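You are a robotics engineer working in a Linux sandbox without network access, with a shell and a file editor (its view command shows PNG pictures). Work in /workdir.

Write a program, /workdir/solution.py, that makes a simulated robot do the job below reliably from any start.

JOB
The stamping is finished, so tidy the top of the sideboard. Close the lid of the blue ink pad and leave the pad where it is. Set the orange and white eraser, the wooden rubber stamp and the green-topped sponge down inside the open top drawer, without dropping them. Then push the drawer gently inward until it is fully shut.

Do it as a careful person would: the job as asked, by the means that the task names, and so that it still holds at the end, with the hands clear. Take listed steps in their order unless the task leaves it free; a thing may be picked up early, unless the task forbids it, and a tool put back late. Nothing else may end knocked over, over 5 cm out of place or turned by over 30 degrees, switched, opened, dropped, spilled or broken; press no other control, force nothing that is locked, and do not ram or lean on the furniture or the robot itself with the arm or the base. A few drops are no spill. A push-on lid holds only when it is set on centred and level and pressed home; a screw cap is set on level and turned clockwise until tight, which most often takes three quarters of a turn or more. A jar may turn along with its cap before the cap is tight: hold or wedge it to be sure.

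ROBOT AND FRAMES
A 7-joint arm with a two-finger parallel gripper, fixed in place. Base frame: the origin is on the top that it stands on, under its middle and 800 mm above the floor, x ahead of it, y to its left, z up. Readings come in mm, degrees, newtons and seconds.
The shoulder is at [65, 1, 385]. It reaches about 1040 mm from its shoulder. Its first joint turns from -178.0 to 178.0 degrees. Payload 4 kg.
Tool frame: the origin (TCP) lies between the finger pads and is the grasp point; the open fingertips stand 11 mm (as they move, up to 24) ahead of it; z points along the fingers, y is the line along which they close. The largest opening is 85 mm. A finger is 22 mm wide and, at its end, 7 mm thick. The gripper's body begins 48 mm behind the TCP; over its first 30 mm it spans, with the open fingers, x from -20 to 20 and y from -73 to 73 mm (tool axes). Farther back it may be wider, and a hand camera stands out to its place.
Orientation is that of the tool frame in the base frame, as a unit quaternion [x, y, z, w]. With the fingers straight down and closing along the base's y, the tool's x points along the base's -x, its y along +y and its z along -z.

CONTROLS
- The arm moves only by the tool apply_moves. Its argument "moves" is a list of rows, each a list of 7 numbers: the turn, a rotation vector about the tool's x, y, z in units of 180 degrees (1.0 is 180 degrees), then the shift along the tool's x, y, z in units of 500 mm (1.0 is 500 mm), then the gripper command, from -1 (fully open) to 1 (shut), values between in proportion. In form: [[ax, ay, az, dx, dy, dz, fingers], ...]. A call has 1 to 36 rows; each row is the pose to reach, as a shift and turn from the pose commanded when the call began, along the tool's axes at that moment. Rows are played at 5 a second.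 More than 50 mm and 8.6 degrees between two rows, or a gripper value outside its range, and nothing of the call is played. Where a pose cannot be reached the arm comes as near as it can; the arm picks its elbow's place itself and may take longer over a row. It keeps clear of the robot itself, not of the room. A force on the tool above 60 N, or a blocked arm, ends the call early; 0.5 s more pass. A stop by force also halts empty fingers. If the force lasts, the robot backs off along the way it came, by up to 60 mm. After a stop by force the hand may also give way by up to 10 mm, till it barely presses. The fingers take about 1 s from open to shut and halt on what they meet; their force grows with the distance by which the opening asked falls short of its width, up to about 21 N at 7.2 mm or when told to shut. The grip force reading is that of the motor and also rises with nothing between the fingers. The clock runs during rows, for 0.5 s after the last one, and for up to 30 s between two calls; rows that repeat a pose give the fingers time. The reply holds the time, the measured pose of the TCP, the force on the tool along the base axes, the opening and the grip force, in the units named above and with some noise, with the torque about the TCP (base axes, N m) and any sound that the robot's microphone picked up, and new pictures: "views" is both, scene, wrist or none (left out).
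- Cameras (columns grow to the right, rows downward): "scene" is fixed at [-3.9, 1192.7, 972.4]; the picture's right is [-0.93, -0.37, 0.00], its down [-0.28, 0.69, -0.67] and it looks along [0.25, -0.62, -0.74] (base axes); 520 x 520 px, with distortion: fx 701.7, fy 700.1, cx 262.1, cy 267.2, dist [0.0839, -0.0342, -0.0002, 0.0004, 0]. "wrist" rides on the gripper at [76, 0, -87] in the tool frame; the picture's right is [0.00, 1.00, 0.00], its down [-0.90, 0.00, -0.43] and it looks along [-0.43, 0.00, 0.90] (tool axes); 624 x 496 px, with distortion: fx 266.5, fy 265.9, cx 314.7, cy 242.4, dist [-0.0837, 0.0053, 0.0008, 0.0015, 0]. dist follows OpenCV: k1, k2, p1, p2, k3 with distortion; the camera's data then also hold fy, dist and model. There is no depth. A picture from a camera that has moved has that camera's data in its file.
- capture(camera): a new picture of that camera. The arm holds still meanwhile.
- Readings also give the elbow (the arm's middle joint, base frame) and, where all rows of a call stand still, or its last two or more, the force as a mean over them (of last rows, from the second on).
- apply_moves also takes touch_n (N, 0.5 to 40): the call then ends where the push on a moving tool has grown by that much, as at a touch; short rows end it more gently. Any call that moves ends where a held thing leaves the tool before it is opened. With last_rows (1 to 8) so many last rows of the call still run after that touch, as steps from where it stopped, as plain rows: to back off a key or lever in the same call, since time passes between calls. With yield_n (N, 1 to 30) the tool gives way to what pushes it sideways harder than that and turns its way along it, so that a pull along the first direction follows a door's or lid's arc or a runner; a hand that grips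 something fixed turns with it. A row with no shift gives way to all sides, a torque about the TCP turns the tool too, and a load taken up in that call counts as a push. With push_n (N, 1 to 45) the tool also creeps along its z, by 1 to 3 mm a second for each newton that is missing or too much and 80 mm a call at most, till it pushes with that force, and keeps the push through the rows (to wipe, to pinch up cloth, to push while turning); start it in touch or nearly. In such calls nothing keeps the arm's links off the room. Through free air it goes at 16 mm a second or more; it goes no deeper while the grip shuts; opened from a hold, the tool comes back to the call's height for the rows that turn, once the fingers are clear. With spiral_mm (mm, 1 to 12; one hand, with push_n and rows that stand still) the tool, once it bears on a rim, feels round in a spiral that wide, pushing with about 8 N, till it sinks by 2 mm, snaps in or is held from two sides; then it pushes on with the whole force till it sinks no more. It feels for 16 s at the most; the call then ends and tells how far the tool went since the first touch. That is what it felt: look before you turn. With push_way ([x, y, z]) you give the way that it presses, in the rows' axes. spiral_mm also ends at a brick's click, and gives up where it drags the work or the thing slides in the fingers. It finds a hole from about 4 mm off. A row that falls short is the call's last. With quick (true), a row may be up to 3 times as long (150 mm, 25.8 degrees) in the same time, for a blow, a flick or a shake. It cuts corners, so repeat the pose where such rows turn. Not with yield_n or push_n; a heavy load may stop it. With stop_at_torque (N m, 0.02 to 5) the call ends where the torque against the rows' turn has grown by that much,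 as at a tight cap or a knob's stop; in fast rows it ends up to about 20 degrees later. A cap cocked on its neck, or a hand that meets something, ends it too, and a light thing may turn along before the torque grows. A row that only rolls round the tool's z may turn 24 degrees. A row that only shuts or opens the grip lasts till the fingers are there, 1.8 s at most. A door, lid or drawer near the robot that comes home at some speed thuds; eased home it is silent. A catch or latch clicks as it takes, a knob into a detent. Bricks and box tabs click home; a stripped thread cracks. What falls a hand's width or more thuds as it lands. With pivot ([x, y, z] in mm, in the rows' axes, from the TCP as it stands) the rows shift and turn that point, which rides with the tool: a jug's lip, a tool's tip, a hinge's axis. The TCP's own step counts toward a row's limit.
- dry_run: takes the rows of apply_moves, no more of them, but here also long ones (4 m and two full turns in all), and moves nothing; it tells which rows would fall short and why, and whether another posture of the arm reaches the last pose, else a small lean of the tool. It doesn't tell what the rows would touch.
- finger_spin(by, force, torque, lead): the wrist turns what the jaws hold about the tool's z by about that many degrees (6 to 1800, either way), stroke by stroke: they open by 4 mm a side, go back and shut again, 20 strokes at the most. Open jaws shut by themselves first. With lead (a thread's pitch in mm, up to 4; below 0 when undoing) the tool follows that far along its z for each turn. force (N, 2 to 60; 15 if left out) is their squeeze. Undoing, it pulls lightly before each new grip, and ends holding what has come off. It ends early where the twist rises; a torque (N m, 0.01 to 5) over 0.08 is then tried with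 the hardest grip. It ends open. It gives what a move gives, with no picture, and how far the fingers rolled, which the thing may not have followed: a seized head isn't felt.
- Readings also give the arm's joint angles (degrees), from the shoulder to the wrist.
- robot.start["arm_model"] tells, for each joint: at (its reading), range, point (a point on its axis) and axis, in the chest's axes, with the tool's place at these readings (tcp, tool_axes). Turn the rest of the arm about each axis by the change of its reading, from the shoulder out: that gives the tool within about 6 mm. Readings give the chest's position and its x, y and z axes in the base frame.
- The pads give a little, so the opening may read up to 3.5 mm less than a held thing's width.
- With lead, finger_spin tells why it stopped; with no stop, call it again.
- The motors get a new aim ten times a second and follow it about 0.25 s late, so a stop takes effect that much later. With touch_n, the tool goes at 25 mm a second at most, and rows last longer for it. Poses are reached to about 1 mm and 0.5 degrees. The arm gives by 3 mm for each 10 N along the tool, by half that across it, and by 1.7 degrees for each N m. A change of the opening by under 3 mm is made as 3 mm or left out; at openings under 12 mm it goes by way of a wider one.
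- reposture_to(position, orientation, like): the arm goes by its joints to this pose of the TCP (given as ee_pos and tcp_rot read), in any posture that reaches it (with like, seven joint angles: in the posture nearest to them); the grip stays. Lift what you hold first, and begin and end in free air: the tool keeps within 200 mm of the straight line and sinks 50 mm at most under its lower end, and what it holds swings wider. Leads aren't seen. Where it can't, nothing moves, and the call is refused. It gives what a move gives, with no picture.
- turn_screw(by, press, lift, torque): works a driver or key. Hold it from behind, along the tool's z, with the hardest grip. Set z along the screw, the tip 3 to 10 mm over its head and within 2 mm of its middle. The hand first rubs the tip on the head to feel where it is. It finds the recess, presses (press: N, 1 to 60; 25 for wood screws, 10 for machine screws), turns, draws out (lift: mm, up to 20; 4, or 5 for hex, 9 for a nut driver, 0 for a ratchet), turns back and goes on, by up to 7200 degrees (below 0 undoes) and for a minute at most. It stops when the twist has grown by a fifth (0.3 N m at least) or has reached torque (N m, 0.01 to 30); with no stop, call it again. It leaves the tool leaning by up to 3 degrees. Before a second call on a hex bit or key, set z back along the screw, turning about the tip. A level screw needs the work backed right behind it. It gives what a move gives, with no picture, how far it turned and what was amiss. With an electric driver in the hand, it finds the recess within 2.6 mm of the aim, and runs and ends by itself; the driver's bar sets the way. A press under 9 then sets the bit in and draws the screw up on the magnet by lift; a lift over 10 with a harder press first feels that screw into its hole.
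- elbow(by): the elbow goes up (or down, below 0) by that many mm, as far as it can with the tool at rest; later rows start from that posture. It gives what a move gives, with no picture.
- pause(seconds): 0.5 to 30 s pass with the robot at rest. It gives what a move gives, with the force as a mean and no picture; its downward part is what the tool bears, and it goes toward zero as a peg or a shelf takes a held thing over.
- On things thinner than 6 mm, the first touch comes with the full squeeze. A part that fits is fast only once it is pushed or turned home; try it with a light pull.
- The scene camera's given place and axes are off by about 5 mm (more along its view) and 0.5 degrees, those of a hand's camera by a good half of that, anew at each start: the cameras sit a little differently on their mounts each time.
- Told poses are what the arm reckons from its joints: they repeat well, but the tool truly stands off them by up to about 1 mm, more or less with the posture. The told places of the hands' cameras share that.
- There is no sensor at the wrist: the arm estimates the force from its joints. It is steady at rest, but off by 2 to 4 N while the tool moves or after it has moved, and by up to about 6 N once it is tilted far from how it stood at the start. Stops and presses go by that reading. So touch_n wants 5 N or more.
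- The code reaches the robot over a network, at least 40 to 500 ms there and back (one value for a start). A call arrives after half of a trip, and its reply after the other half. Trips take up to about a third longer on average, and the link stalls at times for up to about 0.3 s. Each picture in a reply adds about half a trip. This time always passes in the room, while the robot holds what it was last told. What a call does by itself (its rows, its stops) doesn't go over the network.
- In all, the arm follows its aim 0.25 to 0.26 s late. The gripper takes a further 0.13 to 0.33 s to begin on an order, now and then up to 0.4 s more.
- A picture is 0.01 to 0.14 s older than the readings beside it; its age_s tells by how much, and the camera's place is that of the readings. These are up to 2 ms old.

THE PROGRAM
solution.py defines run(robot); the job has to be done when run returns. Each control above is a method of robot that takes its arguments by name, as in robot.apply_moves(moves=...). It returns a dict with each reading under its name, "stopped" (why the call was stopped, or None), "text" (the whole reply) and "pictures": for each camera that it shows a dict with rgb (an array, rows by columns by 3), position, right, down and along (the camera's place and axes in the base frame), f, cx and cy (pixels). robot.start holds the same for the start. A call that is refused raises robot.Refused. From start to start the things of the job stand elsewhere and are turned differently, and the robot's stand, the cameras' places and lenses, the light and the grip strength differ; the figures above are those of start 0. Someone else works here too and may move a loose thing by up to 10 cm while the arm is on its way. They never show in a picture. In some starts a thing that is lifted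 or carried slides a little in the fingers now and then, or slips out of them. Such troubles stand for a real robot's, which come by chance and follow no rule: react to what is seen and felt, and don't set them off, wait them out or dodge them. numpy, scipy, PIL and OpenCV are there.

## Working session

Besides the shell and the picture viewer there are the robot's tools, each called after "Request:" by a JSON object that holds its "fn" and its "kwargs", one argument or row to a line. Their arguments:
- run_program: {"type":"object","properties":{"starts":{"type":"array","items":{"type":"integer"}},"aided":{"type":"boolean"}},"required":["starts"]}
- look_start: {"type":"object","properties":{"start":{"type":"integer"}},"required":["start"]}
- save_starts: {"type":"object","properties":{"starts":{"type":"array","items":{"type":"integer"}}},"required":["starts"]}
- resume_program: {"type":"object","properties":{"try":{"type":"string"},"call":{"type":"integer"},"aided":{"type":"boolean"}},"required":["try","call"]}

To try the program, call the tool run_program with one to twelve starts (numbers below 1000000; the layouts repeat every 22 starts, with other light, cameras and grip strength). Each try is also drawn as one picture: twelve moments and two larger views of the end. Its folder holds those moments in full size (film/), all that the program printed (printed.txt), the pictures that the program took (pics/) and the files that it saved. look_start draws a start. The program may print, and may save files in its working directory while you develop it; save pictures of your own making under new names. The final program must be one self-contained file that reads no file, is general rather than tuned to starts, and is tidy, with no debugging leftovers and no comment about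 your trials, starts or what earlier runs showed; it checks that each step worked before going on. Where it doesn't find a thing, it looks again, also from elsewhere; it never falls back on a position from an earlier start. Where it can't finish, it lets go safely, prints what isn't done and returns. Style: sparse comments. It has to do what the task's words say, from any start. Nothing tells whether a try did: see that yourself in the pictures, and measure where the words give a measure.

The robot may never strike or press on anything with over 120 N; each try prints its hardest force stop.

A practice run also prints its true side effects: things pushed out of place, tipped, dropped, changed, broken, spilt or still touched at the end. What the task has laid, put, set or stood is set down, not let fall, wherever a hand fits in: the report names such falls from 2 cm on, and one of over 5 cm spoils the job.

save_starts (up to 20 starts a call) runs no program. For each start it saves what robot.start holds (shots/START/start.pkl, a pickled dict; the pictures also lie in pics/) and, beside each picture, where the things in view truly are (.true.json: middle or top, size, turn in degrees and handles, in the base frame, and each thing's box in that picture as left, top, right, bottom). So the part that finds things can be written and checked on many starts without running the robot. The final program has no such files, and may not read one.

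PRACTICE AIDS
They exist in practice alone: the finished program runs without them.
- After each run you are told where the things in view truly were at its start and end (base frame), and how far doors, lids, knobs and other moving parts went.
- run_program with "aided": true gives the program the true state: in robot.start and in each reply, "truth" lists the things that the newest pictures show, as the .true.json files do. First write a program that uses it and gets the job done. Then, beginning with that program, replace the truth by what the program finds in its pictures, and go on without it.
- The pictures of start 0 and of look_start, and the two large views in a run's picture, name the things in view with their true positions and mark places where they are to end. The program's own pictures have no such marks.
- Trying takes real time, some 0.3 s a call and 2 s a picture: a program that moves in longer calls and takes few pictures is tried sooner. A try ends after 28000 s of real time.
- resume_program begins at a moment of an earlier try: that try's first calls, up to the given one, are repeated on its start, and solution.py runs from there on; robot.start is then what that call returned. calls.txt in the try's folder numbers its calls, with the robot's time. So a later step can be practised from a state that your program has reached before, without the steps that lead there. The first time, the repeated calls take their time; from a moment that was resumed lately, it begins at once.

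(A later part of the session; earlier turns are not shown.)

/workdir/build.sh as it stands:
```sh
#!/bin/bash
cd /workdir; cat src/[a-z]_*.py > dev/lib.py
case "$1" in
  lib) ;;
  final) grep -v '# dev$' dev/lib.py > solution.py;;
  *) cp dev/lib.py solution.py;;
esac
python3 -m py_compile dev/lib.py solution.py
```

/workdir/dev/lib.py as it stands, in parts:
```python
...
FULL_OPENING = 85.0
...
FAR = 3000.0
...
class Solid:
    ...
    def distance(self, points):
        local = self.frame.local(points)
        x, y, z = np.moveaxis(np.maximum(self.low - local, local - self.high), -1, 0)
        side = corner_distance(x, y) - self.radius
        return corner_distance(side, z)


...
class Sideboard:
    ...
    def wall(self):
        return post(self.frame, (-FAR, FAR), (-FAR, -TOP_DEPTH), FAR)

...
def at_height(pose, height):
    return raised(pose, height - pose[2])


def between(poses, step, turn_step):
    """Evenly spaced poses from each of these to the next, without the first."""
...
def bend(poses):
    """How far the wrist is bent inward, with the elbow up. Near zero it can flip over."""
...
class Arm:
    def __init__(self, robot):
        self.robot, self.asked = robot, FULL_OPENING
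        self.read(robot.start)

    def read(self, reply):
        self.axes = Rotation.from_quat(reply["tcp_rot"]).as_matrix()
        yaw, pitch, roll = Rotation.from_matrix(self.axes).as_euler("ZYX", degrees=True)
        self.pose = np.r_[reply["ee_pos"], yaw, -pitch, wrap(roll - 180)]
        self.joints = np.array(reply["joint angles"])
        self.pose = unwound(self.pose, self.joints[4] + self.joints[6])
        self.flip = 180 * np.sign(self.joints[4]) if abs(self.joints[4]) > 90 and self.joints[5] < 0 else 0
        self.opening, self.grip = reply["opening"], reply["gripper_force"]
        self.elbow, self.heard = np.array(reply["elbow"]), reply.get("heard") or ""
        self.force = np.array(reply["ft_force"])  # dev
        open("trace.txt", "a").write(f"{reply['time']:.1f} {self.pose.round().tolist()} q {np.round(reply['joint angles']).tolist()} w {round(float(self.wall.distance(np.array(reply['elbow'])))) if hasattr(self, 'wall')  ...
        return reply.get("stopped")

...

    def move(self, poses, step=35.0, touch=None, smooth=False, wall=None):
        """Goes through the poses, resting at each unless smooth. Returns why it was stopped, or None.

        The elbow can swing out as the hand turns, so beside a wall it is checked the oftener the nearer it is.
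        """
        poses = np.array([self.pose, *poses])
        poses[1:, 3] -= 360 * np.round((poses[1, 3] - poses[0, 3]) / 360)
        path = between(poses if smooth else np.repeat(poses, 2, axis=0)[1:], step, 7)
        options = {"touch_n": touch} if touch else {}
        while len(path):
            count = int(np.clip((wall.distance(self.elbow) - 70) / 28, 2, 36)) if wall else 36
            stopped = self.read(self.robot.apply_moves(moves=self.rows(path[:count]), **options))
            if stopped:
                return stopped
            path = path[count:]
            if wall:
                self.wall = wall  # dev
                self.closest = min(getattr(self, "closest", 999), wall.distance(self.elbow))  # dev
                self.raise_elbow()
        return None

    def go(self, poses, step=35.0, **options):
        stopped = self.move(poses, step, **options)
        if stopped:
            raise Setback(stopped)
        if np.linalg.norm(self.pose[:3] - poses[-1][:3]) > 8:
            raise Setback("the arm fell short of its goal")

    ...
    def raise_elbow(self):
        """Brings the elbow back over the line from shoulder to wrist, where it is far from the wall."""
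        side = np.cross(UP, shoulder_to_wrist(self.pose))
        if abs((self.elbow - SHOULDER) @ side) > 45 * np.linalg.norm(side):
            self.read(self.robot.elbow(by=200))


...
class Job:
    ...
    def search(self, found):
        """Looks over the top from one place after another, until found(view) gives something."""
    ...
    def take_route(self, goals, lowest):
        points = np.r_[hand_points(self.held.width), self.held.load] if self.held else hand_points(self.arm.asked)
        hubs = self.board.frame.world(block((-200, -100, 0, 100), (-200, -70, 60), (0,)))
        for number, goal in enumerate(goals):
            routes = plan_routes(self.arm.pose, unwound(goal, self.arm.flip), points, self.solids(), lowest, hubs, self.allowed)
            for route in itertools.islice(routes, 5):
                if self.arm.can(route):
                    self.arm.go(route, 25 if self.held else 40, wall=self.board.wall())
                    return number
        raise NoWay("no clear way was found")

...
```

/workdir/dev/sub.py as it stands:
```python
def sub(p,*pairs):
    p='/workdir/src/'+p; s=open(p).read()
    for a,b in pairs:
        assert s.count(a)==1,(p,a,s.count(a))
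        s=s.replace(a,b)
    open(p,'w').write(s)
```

Request:
{"fn": "run_program", "kwargs": {
  "starts": [66,70,73,75,76,82],
  "aided": true
}}

```text
start 66: the program ran to its end; ended at 337 s after 200 calls; force stops 0; side effects: eraser tipped; eraser was dropped, not set down; picture: runs/022_start66/film.png
truly, at the start (base frame, mm): ink pad lid middle [520.0, 371.0, 40.0], turned to 110.2 degrees (shut 0.0, open 180.0); eraser middle [208.0, 262.0, 6.0], turned -19.0 degrees; top sideboard drawer inside top [285.0, 493.0, -224.0], turned -135.0 degrees; rubber stamp middle [408.0, 481.0, 39.0], turned 145.0 degrees; sponge middle [349.0, 382.0, 16.0]; top sideboard drawer middle [244.0, 534.0, -170.0], slid to 220.0 (shut 0.0, open 308.0); ink pad middle [482.0, 409.0, 6.0], turned 135.0 degrees; tumbler middle [496.0, 268.0, 46.0], turned -135.0 degrees; letter scale tare button middle [516.0, 623.0, 19.0], slid to -0.0 (shut 0.0, open 2.0); mug middle [390.0, 176.0, 48.0], turned -165.0 degrees
truly, at the end (base frame, mm): ink pad lid middle [482.0, 410.0, 13.0], turned to -0.0 degrees (shut 0.0, open 180.0); top sideboard drawer middle [400.0, 378.0, -170.0], slid to -0.0 (shut 0.0, open 308.0); ink pad middle [482.0, 410.0, 6.0], turned 135.0 degrees; letter scale tare button middle [516.0, 623.0, 19.0], slid to -0.0 (shut 0.0, open 2.0); tumbler middle [496.0, 268.0, 46.0], turned -135.0 degrees; letter scale middle [615.0, 601.0, 9.0], turned -135.0 degrees; mug middle [390.0, 176.0, 48.0], turned -165.0 degrees
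truly, parts that move: ink pad lid turns from 0 (shut) to 180 (open) degrees: 110.2 at the start, -0 to 110.2 on the way, -0 at the end; top sideboard drawer slides from 0 (shut) to 308 (open) mm: 220 at the start, -0 to 220 on the way, -0 at the end; letter scale tare button slides from 0 (shut) to 2 (open) mm: -0 at the start, -0 to -0 on the way, -0 at the end; middle sideboard drawer slides from 0 (shut) to 308 (open) mm: 0 at the start, 0 to 0 on the way, 0 at the end; left sideboard door turns from 0 (shut) to 108 (open) degrees: 0 at the start, 0 to 0 on the way, 0 at the end
survey [302. 477.] 44.9 210 3 2 [2.6 1.  1.4]
pad 110 0.85; pad 110 0.87; lid True -0.0 thud
pad -13 0.88; eraser q 0.92 0.84 [-0.5  0.5] p -12.0 sk 0 w 22
eraser grip 21.9 28.6
SLIP eraser 2
SETBACK stow eraser the grip is empty [210. 572.  73. -51. -12.   0.] 0.0
eraser in drawer [ -6. 149.] 0.77
stamp q 0.88 0.84 [0. 0.] p 0.0 sk 0 w 32
stamp grip 30.8 28.6
SLIP stamp 0
SETBACK stow stamp the grip is empty [163. 518. 106. -45.   0.  -0.] 0.0
new cup [469. 462.   0.]
stamp tight
stamp q 0.95 0.93 [-0.2  0.2] p -12.0 sk 0 w 32
stamp grip 30.8 28.8
down [-51. 137.] -69 -0.3 30.8 28.9
stamp in drawer [-54. 136.] 0.58
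sponge q 0.96 0.97 [-0.2  0. ] p 0.0 sk 0 w 60
sponge grip 46.1 7.4
SLIP sponge 1
down [75. 81.] 48 4.4 45.2 7.4
sponge in drawer [73. 83.] 0.76
drawer True -7.3 click [1.1 3.6 0. ]
elbow 114

start 70: the program ran to its end; ended at 364 s after 195 calls; force stops 0; side effects: stamp was dropped, not set down; picture: runs/022_start70/film.png
truly, at the start (base frame, mm): ink pad lid middle [533.0, -144.0, 40.0], turned to 110.2 degrees (shut 0.0, open 180.0); eraser middle [334.0, 19.0, 6.0], turned -122.0 degrees; top sideboard drawer inside top [500.0, 147.0, -224.0], turned 180.0 degrees; rubber stamp middle [649.0, -55.0, 39.0], turned -138.0 degrees; sponge middle [425.0, 48.0, 16.0]; top sideboard drawer middle [500.0, 205.0, -170.0], slid to 220.0 (shut 0.0, open 308.0); ink pad middle [533.0, -90.0, 6.0], turned 90.0 degrees; tumbler middle [443.0, -200.0, 46.0], turned 180.0 degrees; mug middle [303.0, -190.0, 48.0], turned 150.0 degrees; letter scale tare button middle [755.0, 76.0, 19.0], slid to -0.0 (shut 0.0, open 2.0)
truly, at the end (base frame, mm): ink pad lid middle [533.0, -90.0, 13.0], turned to -0.0 degrees (shut 0.0, open 180.0); top sideboard drawer middle [500.0, -15.0, -170.0], slid to -0.0 (shut 0.0, open 308.0); letter scale tare button middle [755.0, 76.0, 19.0], slid to -0.0 (shut 0.0, open 2.0); ink pad middle [533.0, -90.0, 6.0], turned 90.0 degrees; letter scale middle [810.0, -10.0, 9.0], turned 180.0 degrees; tumbler middle [443.0, -200.0, 46.0], turned 180.0 degrees; mug middle [303.0, -190.0, 48.0], turned 150.0 degrees
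truly, parts that move: ink pad lid turns from 0 (shut) to 180 (open) degrees: 110.2 at the start, -0 to 110.2 on the way, -0 at the end; top sideboard drawer slides from 0 (shut) to 308 (open) mm: 220 at the start, -0 to 220 on the way, -0 at the end; letter scale tare button slides from 0 (shut) to 2 (open) mm: -0 at the start, -0 to -0 on the way, -0 at the end; middle sideboard drawer slides from 0 (shut) to 308 (open) mm: 0 at the start, 0 to 0 on the way, 0 at the end; left sideboard door turns from 0 (shut) to 108 (open) degrees: 0 at the start, 0 to 0 on the way, 0 at the end
survey [501. 126.] 359.6 210 3 2 [ 0.2  2.2 -1.5]
pad 109 0.83; pad 110 0.84; lid True -0.6 thud
pad -13 0.81; eraser q 0.95 0.92 [-0.5  0.5] p 0.0 sk 0 w 22
eraser doubted
eraser q 0.86 0.85 [-1.  0.] p -12.0 sk 0 w 22
eraser grip 22.1 30.2
SLIP eraser 1
SETBACK stow eraser the grip is empty [504. 268.  73. -91. -12.   0.] 0.0
eraser q 0.85 0.80 [ 0.  -0.2] p 0.0 sk 0 w 62
eraser grip 62.1 28.7
down [-15. 114.] -93 -0.3 62.1 30.1
eraser in drawer [-12. 117.] 0.88
stamp q 0.86 0.87 [-0.2 -0.5] p 0.0 sk 0 w 32
stamp grip 30.7 29.8
SLIP stamp 2
SETBACK stow stamp the grip is empty [417. 251. 106. -66.   0.   0.] 0.0
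stamp in drawer [-83. 125.] 0.44
sponge q 0.95 0.95 [-0.5  0. ] p 0.0 sk 0 w 60
sponge grip 45.6 8.1
SLIP sponge 0
down [78. 81.] 48 4.5 45.6 7.4
sponge in drawer [78. 79.] 0.78
drawer True -9.8 click [-0.5 -0.4  0.5]
elbow 215

start 73: the program ran to its end; ended at 368 s after 204 calls; force stops 0; side effects: eraser tipped; eraser was dropped, not set down; picture: runs/022_start73/film.png
truly, at the start (base frame, mm): ink pad lid middle [578.0, 375.0, 40.0], turned to 110.2 degrees (shut 0.0, open 180.0); eraser middle [247.0, 300.0, 6.0], turned 79.0 degrees; top sideboard drawer inside top [285.0, 493.0, -224.0], turned -135.0 degrees; rubber stamp middle [397.0, 541.0, 39.0], turned 179.0 degrees; sponge middle [420.0, 353.0, 16.0]; top sideboard drawer middle [244.0, 534.0, -170.0], slid to 220.0 (shut 0.0, open 308.0)
truly, at the end (base frame, mm): ink pad lid middle [541.0, 414.0, 13.0], turned to -0.0 degrees (shut 0.0, open 180.0); top sideboard drawer middle [400.0, 378.0, -170.0], slid to -0.0 (shut 0.0, open 308.0); letter scale tare button middle [516.0, 623.0, 19.0], slid to -0.0 (shut 0.0, open 2.0); ink pad middle [541.0, 414.0, 6.0], turned 135.0 degrees; letter scale middle [615.0, 601.0, 9.0], turned -135.0 degrees; tumbler middle [554.0, 271.0, 46.0], turned -135.0 degrees; mug middle [448.0, 179.0, 48.0], turned -165.0 degrees
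truly, parts that move: ink pad lid turns from 0 (shut) to 180 (open) degrees: 110.2 at the start, -0 to 110.2 on the way, -0 at the end; top sideboard drawer slides from 0 (shut) to 308 (open) mm: 220 at the start, -0 to 220 on the way, -0 at the end; letter scale tare button slides from 0 (shut) to 2 (open) mm: -0 at the start, -0 to -0 on the way, -0 at the end; middle sideboard drawer slides from 0 (shut) to 308 (open) mm: 0 at the start, 0 to 0 on the way, 0 at the end; left sideboard door turns from 0 (shut) to 108 (open) degrees: 0 at the start, 0 to 0 on the way, 0 at the end
survey [301. 479.] 45.2 210 3 2 [ 1.8 -1.   2.1]
pad 110 0.87; pad 111 0.89; lid True -0.3 thud
pad -1 0.95; eraser q 0.89 0.91 [1.2 0. ] p -12.0 sk 0 w 22
eraser doubted
eraser not there
eraser q 0.89 0.89 [0. 0.] p -12.0 sk 0 w 22
eraser grip 22.1 43.5
SLIP eraser 2
SETBACK stow eraser the grip is empty [211. 576.  73. -51. -12.  -0.] 0.0
eraser in drawer [ 55. 144.] 0.76
stamp q 0.85 0.83 [0.5 1. ] p 0.0 sk 0 w 32
stamp grip 31.2 43.5
SLIP stamp 0
SETBACK stow stamp the grip is empty [202. 557. 107. -48.   0.  -0.] 0.0
stamp q 0.85 0.83 [0.5 1. ] p 0.0 sk 0 w 32
stamp grip 31.2 43.5
down [-15. 125.] -93 -0.3 31.2 44.6
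stamp in drawer [-18. 128.] 0.59
sponge q 0.96 0.96 [0.5 0. ] p 0.0 sk 0 w 60
sponge grip 45.1 7.7
SLIP sponge 1
down [87. 76.] 54 4.8 44.4 7.6
sponge in drawer [87. 78.] 0.76
drawer True -9.2 click [-1.7  0.4 -0.6]
elbow 90

start 75: the program ran to its end; ended at 381 s after 229 calls; force stops 0; side effects: none; picture: runs/022_start75/film.png
truly, at the start (base frame, mm): ink pad lid middle [454.0, 250.0, 40.0], turned to 110.2 degrees (shut 0.0, open 180.0); eraser middle [146.0, 247.0, 6.0], turned -96.0 degrees; top sideboard drawer inside top [285.0, 493.0, -224.0], turned -135.0 degrees; rubber stamp middle [388.0, 436.0, 39.0], turned -114.0 degrees; sponge middle [284.0, 195.0, 16.0]; top sideboard drawer middle [244.0, 534.0, -170.0], slid to 220.0 (shut 0.0, open 308.0); ink pad middle [416.0, 288.0, 6.0], turned 135.0 degrees
truly, at the end (base frame, mm): ink pad lid middle [416.0, 289.0, 13.0], turned to -0.0 degrees (shut 0.0, open 180.0); top sideboard drawer middle [399.0, 378.0, -170.0], slid to -0.0 (shut 0.0, open 308.0); letter scale tare button middle [515.0, 623.0, 19.0], slid to -0.0 (shut 0.0, open 2.0); ink pad middle [416.0, 289.0, 6.0], turned 135.0 degrees; letter scale middle [615.0, 601.0, 9.0], turned -135.0 degrees; tumbler middle [430.0, 147.0, 46.0], turned -135.0 degrees
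truly, parts that move: ink pad lid turns from 0 (shut) to 180 (open) degrees: 110.2 at the start, -0 to 110.2 on the way, -0 at the end; top sideboard drawer slides from 0 (shut) to 308 (open) mm: 220 at the start, -0 to 220 on the way, -0 at the end; letter scale tare button slides from 0 (shut) to 2 (open) mm: -0 at the start, -0 to -0 on the way, -0 at the end; right sideboard door turns from 0 (shut) to 108 (open) degrees: 0 at the start, 0 to 0 on the way, 0 at the end; middle sideboard drawer slides from 0 (shut) to 308 (open) mm: 0 at the start, 0 to 0 on the way, 0 at the end; left sideboard door turns from 0 (shut) to 108 (open) degrees: 0 at the start, 0 to 0 on the way, 0 at the end
survey [299. 479.] 45.4 209 3 2 [-2.9 -0.2 -6. ]
pad 110 0.85; pad 110 0.86; lid True -0.2 thud
pad -12 0.93; eraser q 0.88 None p -12.0 sk 0 w 22
eraser doubted
eraser not there
eraser q 0.84 0.60 [ 0.  -0.5] p -22.0 sk 0 w 62
eraser grip 62.7 31.7
SLIP eraser 0
SETBACK stow eraser the grip is empty [127. 438.  68.  45. -22.  -0.] 0.0
eraser q 0.84 0.60 [-1.  -0.5] p -22.0 sk 0 w 62
eraser doubted
eraser q 0.84 0.59 [-0.8 -0.2] p -22.0 sk 0 w 62
eraser grip 62.7 32.6
down [-150.   94.] 0 0.8 62.7 32.0
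eraser in drawer [-156.   95.] 0.72
stamp q 0.79 0.82 [0.5 0. ] p 0.0 sk 0 w 32
stamp grip 30.8 32.3
SLIP stamp 1
SETBACK stow stamp the grip is empty [196. 550. 106. -18.  -0.  -0.] 0.0
stamp q 0.81 0.81 [ 1.  -0.2] p 0.0 sk 0 w 32
stamp grip 30.8 32.8
down [-21. 124.] -63 -0.9 30.8 32.7
stamp in drawer [-22. 126.] 0.6
sponge q 0.97 0.97 [-0.2  0. ] p 0.0 sk 0 w 60
sponge grip 45.6 8.4
SETBACK stow sponge stopped in row 4: the arm was blocked (upper arm on something outside); the commanded pose is now the measured one [281. 209.  99. 130.  16.  -0.] 45.2
down [72. 76.] 48 3.1 45.6 7.9
sponge in drawer [69. 78.] 0.77
drawer True -9.9 click [-1.3  0.6 -0.8]
elbow 107

start 76: the program ran to its end; ended at 368 s after 257 calls; force stops 0; side effects: pressed on wally- with the arm or base; picture: runs/022_start76/film.png
truly, at the start (base frame, mm): ink pad lid middle [575.0, 371.0, 40.0], turned to 110.2 degrees (shut 0.0, open 180.0); eraser middle [299.0, 145.0, 6.0], turned 148.0 degrees; top sideboard drawer inside top [285.0, 493.0, -224.0], turned -135.0 degrees; rubber stamp middle [446.0, 490.0, 39.0], turned -166.0 degrees; sponge middle [320.0, 343.0, 16.0]; top sideboard drawer middle [244.0, 534.0, -170.0], slid to 220.0 (shut 0.0, open 308.0); ink pad middle [537.0, 409.0, 6.0], turned 135.0 degrees; mug middle [445.0, 176.0, 48.0], turned -165.0 degrees; tumbler middle [551.0, 268.0, 46.0], turned -135.0 degrees; letter scale tare button middle [516.0, 623.0, 19.0], slid to -0.0 (shut 0.0, open 2.0); letter scale middle [615.0, 601.0, 9.0], turned -135.0 degrees
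truly, at the end (base frame, mm): ink pad lid middle [537.0, 410.0, 13.0], turned to -0.0 degrees (shut 0.0, open 180.0); eraser middle [385.0, 123.0, 6.0], turned 150.0 degrees; top sideboard drawer inside top [285.0, 493.0, -224.0], turned -135.0 degrees; rubber stamp middle [198.0, 551.0, -185.0], turned 39.0 degrees; sponge middle [297.0, 587.0, -206.0]; top sideboard drawer middle [244.0, 534.0, -170.0], slid to 220.0 (shut 0.0, open 308.0); marker pen cap middle [163.0, 467.0, -216.0], turned -50.0 degrees; marker pen middle [202.0, 500.0, -216.0], turned -50.0 degrees; ink pad middle [537.0, 410.0, 6.0], turned 135.0 degrees; letter scale tare button middle [516.0, 623.0, 19.0], slid to -0.0 (shut 0.0, open 2.0); ruler middle [361.0, 417.0, -223.0], turned -135.0 degrees; index card middle [347.0, 559.0, -223.0], turned 135.0 degrees; mug middle [445.0, 176.0, 48.0], turned -165.0 degrees; tumbler middle [551.0, 268.0, 46.0], turned -135.0 degrees
truly, parts that move: ink pad lid turns from 0 (shut) to 180 (open) degrees: 110.2 at the start, -0 to 110.2 on the way, -0 at the end; top sideboard drawer slides from 0 (shut) to 308 (open) mm: 220 at the start, 220 to 220 on the way, 220 at the end; letter scale tare button slides from 0 (shut) to 2 (open) mm: -0 at the start, -0 to -0 on the way, -0 at the end; desk lamp switch slides from 0 (shut) to 2 (open) mm: -0 at the start, -0 to -0 on the way, -0 at the end; middle sideboard drawer slides from 0 (shut) to 308 (open) mm: 0 at the start, 0 to 0 on the way, 0 at the end; left sideboard door turns from 0 (shut) to 108 (open) degrees: 0 at the start, 0 to 0 on the way, 0 at the end
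survey [298. 479.] 44.9 210 3 2 [-0.4 -1.8  0.6]
pad 110 0.86; pad 110 0.85; lid True -0.6 
pad -12 0.96; eraser q 0.96 0.96 [-0.8 -0.5] p -12.0 sk 0 w 22
eraser doubted
eraser not there
SETBACK stow eraser stopped in row 5: the arm was blocked (upper arm on something outside); the commanded pose is now the measured one [ 382.  128.  106. -117.  -12.    1.] 85.1
SETBACK stow eraser stopped in row 5: the arm was blocked (upper arm on something outside); the commanded pose is now the measured one [ 384.  123.  103. -118.  -12.    0.] 85.1
SETBACK stow eraser stopped in row 5: the arm was blocked (upper arm on something outside); the commanded pose is now the measured one [ 383.  126.  104. -118.  -12.    1.] 85.1
SETBACK stow eraser stopped in row 5: the arm was blocked (upper arm on something outside); the commanded pose is now the measured one [ 382.  122.  103. -120.  -12.    0.] 85.1
SETBACK stow eraser stopped in row 6: the arm was blocked (upper arm on something outside); the commanded pose is now the measured one [ 390.  146.  116. -114.  -13.    4.] 85.1
SETBACK stow eraser stopped in row 7: the arm was blocked (upper arm on something outside); the commanded pose is now the measured one [ 386.  122.   98. -118.  -12.    1.] 85.1
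SETBACK stow eraser stopped in row 7: the arm was blocked (upper arm on something outside); the commanded pose is now the measured one [ 387.  124.   99. -118.  -12.    1.] 85.1
stamp not there
stamp q 0.85 0.83 [-0.5  0.8] p 0.0 sk 0 w 32
stamp grip 31.1 30.1
SLIP stamp 0
SETBACK stow stamp the grip is empty [197. 550. 107. -51.   0.  -0.] 0.0
stamp q 0.85 0.81 [-0.8  1. ] p 0.0 sk 0 w 32
stamp grip 31.1 29.6
down [-21. 122.] -96 0.4 31.1 30.0
stamp in drawer [-20. 125.] 0.63
sponge q 0.94 0.95 [-0.2 -0.5] p 0.0 sk 0 w 60
sponge grip 45.9 7.6
SLIP sponge 1
down [72. 76.] 48 2.7 45.1 8.2
sponge in drawer [76. 80.] 0.77
elbow 138
Not done: putting the eraser away (stopped in row 7: the arm was blocked (upper arm on something outside); the commanded pose is now the measured one).
Not done: shutting the drawer (things are left on the top).

start 82: the program ran to its end; ended at 418 s after 233 calls; force stops 0; side effects: none; picture: runs/022_start82/film.png
truly, at the start (base frame, mm): ink pad lid middle [490.0, -94.0, 40.0], turned to 110.2 degrees (shut 0.0, open 180.0); eraser middle [179.0, 30.0, 6.0], turned 90.0 degrees; top sideboard drawer inside top [550.0, 197.0, -224.0], turned 180.0 degrees; rubber stamp middle [389.0, 40.0, 39.0], turned -116.0 degrees; sponge middle [614.0, -6.0, 16.0]; top sideboard drawer middle [550.0, 255.0, -170.0], slid to 220.0 (shut 0.0, open 308.0)
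truly, at the end (base frame, mm): ink pad lid middle [490.0, -40.0, 13.0], turned to -0.0 degrees (shut 0.0, open 180.0); top sideboard drawer middle [550.0, 35.0, -170.0], slid to -0.0 (shut 0.0, open 308.0); letter scale tare button middle [805.0, 126.0, 19.0], slid to -0.0 (shut 0.0, open 2.0); ink pad middle [490.0, -40.0, 6.0], turned 90.0 degrees; letter scale middle [860.0, 40.0, 9.0], turned 180.0 degrees; tumbler middle [400.0, -150.0, 46.0], turned 180.0 degrees
truly, parts that move: ink pad lid turns from 0 (shut) to 180 (open) degrees: 110.2 at the start, -0 to 110.2 on the way, -0 at the end; top sideboard drawer slides from 0 (shut) to 308 (open) mm: 220 at the start, -0 to 220 on the way, -0 at the end; letter scale tare button slides from 0 (shut) to 2 (open) mm: -0 at the start, -0 to -0 on the way, -0 at the end; right sideboard door turns from 0 (shut) to 108 (open) degrees: 0 at the start, 0 to 0 on the way, 0 at the end
survey [550. 176.] -0.1 210 3 2 [-1.   3.7 -1. ]
pad 110 0.89; pad 110 0.88; lid True -0.3 thud
pad -1 0.94; eraser q 0.92 0.82 [-1.  -0.5] p -32.0 sk 0 w 62
eraser grip 62.1 33.1
SLIP eraser 0
SETBACK stow eraser the grip is empty [400. 267.  68.  -0. -32.   0.] 0.0
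eraser q 0.92 0.79 [ 0.  -0.2] p -32.0 sk 0 w 62
eraser grip 62.4 33.1
down [-150.   91.] 0 0.4 62.4 33.8
eraser in drawer [-156.   94.] 0.72
stamp q 0.94 0.92 [-0.2  0.5] p 0.0 sk 0 w 32
stamp grip 30.8 33.7
SLIP stamp 1
SETBACK stow stamp the grip is empty [523. 298. 106. -66.  -0.   0.] 0.0
stamp q 0.84 0.81 [ 0.5 -0.2] p 0.0 sk 0 w 61
stamp grip 62.1 33.3
down [-15. 111.] -90 -0.5 62.1 33.1
stamp in drawer [-17. 140.] 0.53
sponge q 0.98 0.96 [-0.8  0. ] p 0.0 sk 0 w 60
sponge grip 45.6 7.7
SLIP sponge 2
down [72. 81.] 48 4.5 45.6 7.3
sponge in drawer [70. 81.] 0.76
drawer True -9.5 click [ 2.   2.7 -0.8]
elbow 207
```

```bash
cd /workdir; n=$(grep -n blocked runs/022_start76/trace.txt | head -1 | cut -d: -f1); sed -n "$((n-16)),$((n+14))p" runs/022_start76/trace.txt | cut -c1-150; echo;  n=$(grep -n blocked runs/022_start75/trace.txt | head -1 | cut -d: -f1); sed -n "$((n-6)),$((n+4))p" runs/022_start75/trace.txt | cut -c1-150
```

```text
89.3 [303, 143, 150, -32, -12, 0] q [34, 31, 19, 131, -36, 33, -16] w 200 f [1.2, 2, -2.2] o 44.5 0.1  None
92.4 [303, 143, 150, -32, -12, 0] q [34, 31, 19, 131, -36, 33, -16] w 200 f [1.3, 2.3, -2.2] o 85.1 0.0  None
93.8 [303, 143, 150, -32, -12, 0] q [34, 31, 19, 131, -36, 33, -16] w 200 f [1.3, 2.2, -2.2] o 85.1 0.1  None
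94.7 [303, 143, 150, -32, -12, 0] q [34, 31, 19, 131, -36, 33, -16] w 200 f [1.2, 2.2, -2.2] o 85.1 0.1  None
95.6 [301, 143, 150, -32, -12, -0] q [35, 31, 20, 131, -36, 33, -17] w 202 f [1.5, 0.1, -2.6] o 85.1 0.0  None
96.5 [301, 143, 150, -32, -12, -0] q [35, 31, 20, 131, -36, 33, -17] w 202 f [1.7, 0.1, -2.7] o 85.1 0.1  None
98.9 [301, 143, 150, -32, -12, -0] q [35, 31, 20, 131, -36, 33, -17] w 202 f [1.7, -0.1, -2.8] o 85.1 0.1  None
100.3 [297, 196, 150, -32, -12, -0] q [44, 32, 20, 128, -38, 35, -25] w 237 f [0.3, 0.3, -0.9] o 85.1 0.1  None
101.2 [297, 196, 150, -32, -12, -0] q [44, 32, 20, 128, -38, 35, -25] w 236 f [0.4, 0.2, -0.7] o 85.1 0.1  None
102.7 [324, 173, 151, -60, -12, -0] q [39, 32, 24, 130, -48, 33, -35] w 217 f [0.7, -0.7, -0.3] o 85.1 0.0  None
104.1 [324, 173, 150, -60, -12, -0] q [28, 30, 9, 130, -37, 28, -46] w 179 f [0.4, 0.4, 0.3] o 85.1 0.1  None
105.2 [344, 155, 150, -81, -12, -0] q [25, 30, 11, 132, -46, 24, -53] w 169 f [-0.5, 1.4, 0.9] o 85.1 0.0  None
106.4 [363, 139, 151, -101, -12, 0] q [25, 29, 13, 134, -54, 21, -63] w 170 f [-1, 1.6, 0.3] o 85.1 0.1  None
107.5 [382, 122, 150, -122, -12, -0] q [26, 29, 17, 134, -62, 19, -74] w 173 f [-1.6, 1.4, 1.7] o 85.1 0.1  None
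108.7 [384, 122, 150, -122, -12, -0] q [25, 29, 16, 134, -63, 19, -73] w 168 f [-0.6, 0.6, 1.6] o 85.1 0.0  None
110.0 [384, 122, 150, -122, -12, -0] q [25, 29, 16, 134, -63, 19, -73] w 168 f [-0.9, 0.7, 1.6] o 85.1 0.1  None
111.9 [382, 128, 106, -117, -12, 1] q [-0, 39, -20, 134, -80, -4, -50] w 54 f [0.1, 1, 1.1] o 85.1 0.0  stopped in row 5: the arm was blocked (upper a
113.0 [382, 129, 107, -116, -12, 1] q [-0, 39, -20, 134, -80, -5, -50] w 55 f [-0.1, 1, 1.1] o 85.1 0.2  None
117.9 [382, 128, 106, -117, -12, 1] q [2, 39, -17, 134, -79, -3, -52] w 63 f [-0.1, 0.1, 0.3] o 85.1 0.0  None
119.3 [382, 128, 150, -117, -12, 1] q [24, 29, 13, 134, -60, 17, -73] w 169 f [1.5, 0.3, 0.9] o 85.1 0.1  None
121.4 [382, 128, 149, -117, -12, 1] q [24, 29, 13, 134, -60, 17, -73] w 169 f [1.5, 0.3, 0.9] o 85.1 0.0  None
122.8 [383, 122, 151, -119, -12, -0] q [23, 29, 14, 134, -60, 19, -73] w 163 f [3.1, 1.2, 1.8] o 85.1 0.0  None
124.0 [384, 121, 150, -119, -12, 0] q [22, 29, 14, 134, -60, 18, -73] w 162 f [2.7, 1, 2.6] o 85.1 0.0  None
125.3 [384, 121, 150, -119, -12, 0] q [22, 29, 14, 134, -60, 18, -73] w 162 f [2.7, 1.2, 2.5] o 85.1 0.1  None
127.2 [384, 123, 103, -118, -12, 0] q [0, 39, -18, 134, -83, -3, -49] w 55 f [2, -0.3, 0.1] o 85.1 0.2  stopped in row 5: the arm was blocked (upper a
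128.2 [384, 123, 103, -118, -12, 1] q [0, 39, -18, 134, -82, -3, -49] w 55 f [2, -0.2, 0.1] o 85.1 0.2  None
129.1 [384, 123, 103, -118, -12, 1] q [0, 39, -18, 134, -82, -3, -49] w 55 f [2, -0.2, 0.2] o 85.1 0.1  None
130.5 [383, 122, 150, -119, -12, 0] q [24, 29, 15, 134, -59, 18, -74] w 167 f [0.2, 1.5, -0.4] o 85.1 0.2  None
132.7 [383, 122, 149, -119, -12, 0] q [24, 29, 15, 134, -59, 18, -74] w 167 f [0.2, 1.7, -0.6] o 85.1 0.1  None
133.9 [383, 122, 150, -119, -12, 0] q [22, 29, 14, 134, -61, 18, -72] w 161 f [-1, 1.2, -0.7] o 85.1 0.0  None
135.0 [384, 121, 150, -120, -12, -0] q [23, 29, 15, 134, -59, 19, -74] w 164 f [-0.8, 0.5, 0.3] o 85.1 0.0  None

297.0 [286, 197, 150, 129, -0, -0] q [28, 29, -17, 133, 24, 21, 63] w 185 f [-0.1, -0.1, -0.7] o 85.1 0.0  None
298.3 [286, 197, 150, 129, -0, -0] q [28, 29, -17, 133, 24, 21, 63] w 185 f [-0.1, -0.1, -0.8] o 82.5 0.1  None
300.0 [283, 195, 87, 129, 0, 0] q [37, 40, -5, 135, 30, 6, 58] w 205 f [0.2, -0.6, -0.3] o 82.5 0.0  None
303.9 [282, 196, 26, 129, -0, -0] q [45, 51, 5, 135, 31, -7, 57] w 243 f [-1.1, -0.5, -0.5] o 82.1 0.1  None
306.0 [283, 196, 28, 129, -0, -0] q [45, 51, 5, 135, 31, -7, 57] w 242 f [-0.9, -0.2, 4.7] o 45.6 8.4  None
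307.7 [283, 194, 70, 129, 0, -0] q [39, 43, -2, 135, 32, 2, 57] w 215 f [-1.8, -0.7, -0.7] o 45.2 6.6  None
309.1 [281, 209, 99, 130, 16, -0] q [6, 45, -30, 132, 24, 12, 78] w 60 f [-0.2, -0.7, -0.3] o 45.2 6.7  stopped in row 4: the arm was blocked (upper a
310.2 [281, 209, 99, 130, 16, -0] q [6, 45, -30, 132, 24, 12, 78] w 60 f [-0.2, -0.7, -0.3] o 45.2 6.6  None
312.8 [281, 208, 99, 130, 16, -0] q [15, 41, -16, 132, -24, 12, 126] w 107 f [-0.7, -1.4, 1.4] o 45.2 6.3  None
313.9 [281, 208, 99, 130, 16, -0] q [15, 41, -16, 132, -24, 12, 126] w 107 f [-0.7, -1.4, 1.3] o 45.2 6.7  None
315.6 [281, 208, 99, 130, 16, -0] q [24, 40, -5, 133, -49, 16, 151] w 145 f [-1.4, 0.4, 0.3] o 45.2 6.2  None
```

View /workdir/runs/022_start76/film.png

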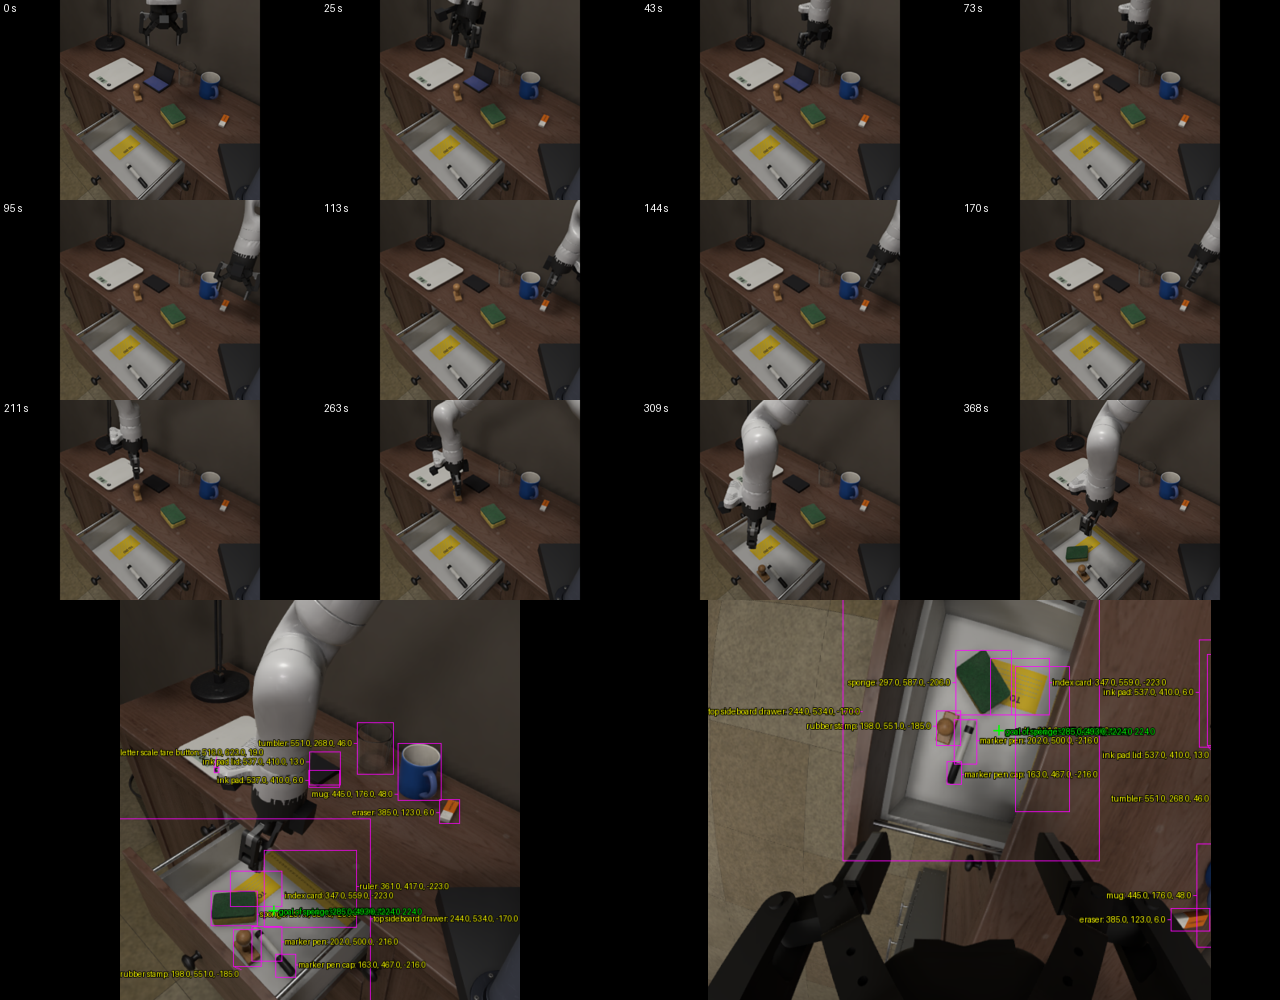

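```bash
cd /workdir/dev; cat t16.py; python - <<'E'
import glob,re
from lib import *
# elbow swing on vertical moves in the traces so far
rows=[]
for f in glob.glob('/workdir/runs/02*/trace.txt'):
    L=[l for l in open(f) if ' q [' in l]
    P=[(np.array(eval(re.search(r' (\[.*?\]) q',l).group(1)),float),eval(re.search(r'q (\[.*?\])',l).group(1)),int(re.search(r' w (-?\d+)',l).group(1))) for l in L]
    for (a,qa,wa),(b,qb,wb) in zip(P,P[1:]):
        if wa and wb and wa-wb>45 and wb<230: rows.append((wa,wb,f[14:30],a.astype(int).tolist(),b.astype(int).tolist(),qa[4:6],qb[4:6],round(float(bend(a))),round(float(bend(b)))))
for r in sorted(rows,key=lambda r:r[1])[:40]: print(*r)
E
```

```text
from util import *
import cam,time,sys
NM={'eraser':'eraser','stamp':'rubber stamp','sponge':'sponge'}
for i in (map(int,sys.argv[1:]) if sys.argv[1:] else range(22)):
    T={}
    for j in (i,i+22):
        if j<40:
            for c in ('scene','wrist'): T={**cam.truth(j,c),**T}
    for d in RUNS:
        if int(d[-2:])%22==i: T={**alltruth(d),**T}
    if not all(k in T for k in ('mug','eraser','rubber stamp','sponge')): print(i,'missing'); continue
    O,u,v=frame(T); yaw=heading(u); b=Sideboard(*(O-20*v)[:2],yaw,220); F=b.frame; t=time.time()
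    sub=lambda x,y,a=0: Frame(*F.world((x,y,0))[:2],yaw+a)
    pad=Pad(*(T['ink pad']['centre'] if 'ink pad' in T else np.array(T['ink pad lid']['centre'])+51*v)[:2],yaw,108)
    m=F.local(T['mug']['centre'])+(15,-9,0); mf=sub(m[0],m[1],152)
    cups=[post(mf,(0,),(0,),96,42),post(mf,(0,64),(0,),85,9),post(sub(m[0]+126,m[1]),(0,),(0,),96,42)]
    fixed=ROBOT+[b.wall(),post(sub(310,-135),(-85,85),(-110,110),23)]+cups
    th={n:Thing(n,THINGS[n][2][0],Frame(*T[NM[n]]['centre'][:2],syaw(T[NM[n]]))) for n in NM}
    S=fixed+sum((x.solids() for x in th.values()),[])
    p=plan_lid_pushes(pad,S)[0]; out=f"{i} lid x{pad.frame.local(p[0,:3])[0]:.0f} y{wrap(p[0,3]-yaw):.0f} p{p[0,4]:.0f} g{clearance(carried(p,hand_points(0)),S).min():.0f}"
    pad.angle=0; inside=b.solids()+[post(sub(-64,86,-5),(-67,67),(-10,10),-204)]; card=[post(sub(89,38),(-37,37),(-48,48),-204)]
    area=((-150,150),(20,160),DRAWER_FLOOR)
    J=Job.__new__(Job); J.board=b; J.pad=pad; J.things=th; J.stowed={}; J.cups=[cups]; J.scale=[fixed[4]]; J.contents=inside[-1:]; J.flat=card
    for n in NM:
        try: g,sp=J.plan(th[n])[0]
        except Setback: out+=f" | {n} NONE"; del th[n]; continue
        gp=g.pickup(th[n].frame); ps=sp[0]; S=J.top_solids(n)
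        gap=min(clearance(carried(ps,hand_points(g.release)),J.drawer_solids()),clearance(carried(ps,g.load),J.drawer_solids()))
        out+=f" | {n[:2]} w{g.width:.0f} p{gp[4]:.0f} k{g.skew} o{g.point[0]:.0f} g{clearance(carried(gp,hand_points(g.opening)),S):.0f} s{strain(gp):.0f}>{F.local(ps[:3])[:2].round()} y{wrap(ps[3]-yaw):.0f} g{gap:.0f}"
        J.stowed[n]=Thing(n,g.rest,g.thing_frame(ps,DRAWER_FLOOR)); del th[n]
    dp=next(plan_drawer_push(b),None)
    print(out,'| push',dp is not None and (round(F.local(dp[0,:3])[0]),int(dp[0,4])),round(time.time()-t,1))
168 54 022_start76/trac [384, 122, 150, -122, -12, 0] [382, 128, 106, -117, -12, 1] [-63, 19] [-80, -4] 9 -1
162 55 022_start76/trac [384, 121, 150, -119, -12, 0] [384, 123, 103, -118, -12, 0] [-60, 18] [-83, -3] 10 0
164 55 022_start76/trac [384, 121, 150, -120, -12, 0] [383, 126, 104, -118, -12, 1] [-59, 19] [-78, -3] 9 -1
164 55 022_start76/trac [384, 122, 150, -119, -12, 0] [382, 122, 103, -120, -12, 0] [-60, 19] [-79, -3] 10 -1
161 55 022_start76/trac [384, 121, 150, -120, -12, 0] [390, 146, 116, -114, -13, 4] [-58, 18] [-72, -8] 9 -2
138 55 022_start76/trac [384, 121, 150, -119, -12, 0] [386, 122, 98, -118, -12, 1] [-48, 14] [-54, -2] 10 -2
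141 55 022_start76/trac [384, 122, 150, -119, -12, 0] [387, 124, 99, -118, -12, 1] [-50, 15] [-58, -2] 10 -2
215 60 022_start75/trac [283, 194, 70, 129, 0, 0] [281, 209, 99, 130, 16, 0] [32, 2] [24, 12] 2 11
135 81 020_start142/tra [304, 142, 79, -33, -12, 0] [304, 141, 28, -32, -12, 0] [-45, 18] [-48, 8] 13 5
149 83 022_start76/trac [303, 144, 79, -33, -12, 0] [302, 142, 28, -32, -12, 0] [-48, 20] [-54, 8] 13 5
215 90 022_start73/trac [419, 353, 69, 129, 0, 0] [413, 367, 104, 129, 20, 0] [10, 34] [2, 37] 33 37
249 114 022_start66/trac [349, 380, 69, 126, 0, 0] [346, 396, 105, 126, 20, 0] [17, 30] [10, 29] 29 28
206 124 021_start2017/tr [215, -191, 78, -127, -12, 0] [214, -192, 29, -126, -12, 0] [-54, 6] [-51, -10] 3 -6
193 135 020_start142/tra [302, 143, 149, -35, -12, 0] [304, 142, 79, -33, -12, 0] [-35, 32] [-45, 18] 26 13
198 149 022_start76/trac [300, 144, 150, -34, -12, 0] [303, 144, 79, -33, -12, 0] [-37, 32] [-48, 20] 26 13
230 155 020_start138/tra [402, 459, 150, 86, 5, 0] [587, 428, 150, 82, 0, 0] [-4, 45] [-2, 71] 45 71
373 159 021_start8675/tr [146, 531, 130, 90, 10, 0] [390, 372, 150, 125, 1, 0] [19, 29] [30, 46] 27 42
377 164 020_start139/tra [142, 532, 130, 90, 10, 0] [386, 376, 150, 125, 1, 0] [17, 29] [28, 46] 27 42
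221 165 022_start75/trac [145, 199, 74, -2, -22, 0] [144, 198, 23, -2, -22, 0] [-49, 17] [-52, 3] 11 2
246 181 022_start75/trac [145, 197, 75, -3, -22, 0] [145, 198, 23, -3, -22, 0] [-60, 21] [-72, 6] 11 2
404 183 022_start73/trac [144, 532, 130, 90, 10, 0] [421, 355, 149, 129, 0, 0] [3, 28] [18, 45] 28 43
300 183 020_start138/tra [180, 497, 130, 90, 10, 0] [402, 458, 150, 86, 5, 0] [12, 24] [12, 46] 24 45
232 185 020_start142/tra [528, 338, 190, 30, 10, 0] [597, 349, 190, 45, 0, 0] [-10, 40] [-6, 68] 40 68
304 186 020_start137/tra [180, 494, 130, 90, 10, 0] [320, 373, 150, 105, 0, 0] [11, 24] [18, 39] 24 37
235 187 021_start8675/tr [534, 340, 190, 30, 10, 0] [602, 352, 190, 45, 0, 0] [-10, 42] [-7, 69] 41 69
243 188 020_start133/tra [532, 299, 189, 0, 10, 0] [547, 296, 189, 27, 5, 0] [-9, 41] [-4, 48] 41 48
376 190 020_start141/tra [144, 532, 131, 90, 10, 0] [255, 261, 150, 121, 2, 0] [16, 28] [30, 24] 28 21
238 192 022_start73/trac [532, 342, 189, 30, 10, 0] [602, 353, 189, 45, 0, 0] [-12, 42] [-8, 69] 41 69
263 200 020_start146/tra [119, 506, 230, 95, 15, 0] [144, 529, 230, 135, 15, 0] [19, 32] [22, 46] 31 44
267 200 021_start4242/tr [455, -120, 190, -30, 10, 0] [469, -136, 190, 3, 7, 0] [-9, 23] [-1, 29] 23 30
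267 200 020_start138/tra [496, 332, 263, 0, 10, 0] [496, 332, 263, 0, 10, 0] [-20, 53] [0, 51] 51 51
404 200 022_start75/trac [143, 531, 130, 90, 10, 0] [271, 229, 150, 125, 1, 0] [3, 28] [21, 21] 27 20
278 201 022_start82/trac [389, 41, 106, 3, 0, 0] [395, 54, 141, 3, 20, 0] [-8, 14] [-49, -24] 14 -16
273 205 021_start999001/ [452, -118, 190, -30, 10, 0] [502, -173, 189, -1, 0, 0] [-12, 23] [-5, 45] 23 45
273 206 020_start135/tra [453, -121, 190, -30, 10, 0] [504, -173, 191, -1, 0, 0] [-12, 24] [-5, 45] 23 46
292 206 021_start2017/tr [214, -189, 150, -128, -12, 0] [215, -191, 78, -127, -12, 0] [-40, 24] [-54, 6] 19 3
273 209 022_start82/trac [489, -30, 150, 0, 0, 0] [429, -102, 191, 0, 10, 0] [-19, 36] [-23, 22] 34 21
280 209 020_start136/tra [481, -119, 191, -30, 10, 0] [534, -173, 190, 0, 0, 0] [-13, 26] [-6, 49] 26 49
447 210 020_start144/tra [461, 216, 130, 0, 10, 0] [682, -120, 149, 7, 0, 0] [0, 19] [3, 62] 19 62
386 210 020_start146/tra [114, 469, 130, 60, 10, 0] [280, 388, 151, 119, 0, 0] [-2, 21] [18, 38] 21 36
```

```bash
cd /workdir/dev; python - <<'E'
from sub import sub
s=open('/workdir/src/e_arm.py').read()
a=s.index('    def move('); b=s.index('    def go(')
s=s[:a]+'''    def elbow_room(self):
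        return self.wall.distance(self.elbow) if self.wall else FAR

    def safe_rows(self, path):
        """How many rows cannot bring the elbow to the wall. It swings fastest when the wrist is straight."""
        steps = np.diff(np.r_[[self.pose], path], axis=0)
        lengths = np.maximum(np.linalg.norm(steps[:, :3], axis=1), 5 * np.linalg.norm(steps[:, 3:], axis=1))
        swing = np.cumsum(lengths * np.where((abs(bend(path)) < 20) & (path[:, 2] > 0), 3.0, 0.7))
        return int(np.clip(np.searchsorted(swing, self.elbow_room() - 70), 1, 36))

    def move(self, poses, step=35.0, touch=None, smooth=False):
        """Goes through the poses, resting at each unless smooth. Returns why it was stopped, or None."""
        poses = np.array([self.pose, *poses])
        poses[1:, 3] -= 360 * np.round((poses[1, 3] - poses[0, 3]) / 360)
        path = between(poses if smooth else np.repeat(poses, 2, axis=0)[1:], step, 7)
        options = {"touch_n": touch} if touch else {}
        while len(path):
            count, room = self.safe_rows(path), self.elbow_room()
            stopped = self.read(self.robot.apply_moves(moves=self.rows(path[:count]), **options))
            if stopped:
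                return stopped
            path = path[count:]
            self.closest = min(getattr(self, "closest", 999), self.elbow_room())  # dev
            if self.pose[2] > 0:
                self.raise_elbow()
            if self.elbow_room() < min(80, room - 2):
                return "the elbow is too near the wall"
        return None

'''+s[b:]
open('/workdir/src/e_arm.py','w').write(s)
sub('e_arm.py',('''        self.robot, self.asked = robot, FULL_OPENING
''','''        self.robot, self.asked, self.wall = robot, FULL_OPENING, None
'''),("if hasattr(self, 'wall') else 0","if self.wall else 0"))
sub('f_job.py',('''25 if self.held else 40, wall=self.board.wall())''','''25 if self.held else 40)'''),
('''        for number, goal in enumerate(goals):
            routes''','''        self.arm.wall = self.board.wall()
        for number, goal in enumerate(goals):
            routes'''))
E
cd ..; ./build.sh lib; grep -n " 10[5-9]\.\| 11[0-2]\." runs/022_start76/calls.txt; cat > dev/exp2.py <<'E'


def run(robot):
    arm = Arm(robot)
    arm.wall = Sideboard(298, 479, 44.9, 220).wall()
    pose = arm.pose.copy()
    print(arm.move([at_height(pose, 78)], 15))
    print(arm.move([at_height(pose, 35)], 5, touch=10))
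    print(arm.move([at_height(pose, 80)], 10))
    print(arm.move([at_height(pose, 150)], 15))
    print(open("trace.txt").read())
E
cat dev/lib.py dev/exp2.py > solution.py
```

```text
76:76 105.2 s apply_moves
77:77 106.4 s apply_moves
78:78 107.5 s apply_moves
79:79 108.7 s apply_moves
80:80 108.7 s capture
81:81 110.0 s apply_moves
82:82 111.9 s apply_moves
```

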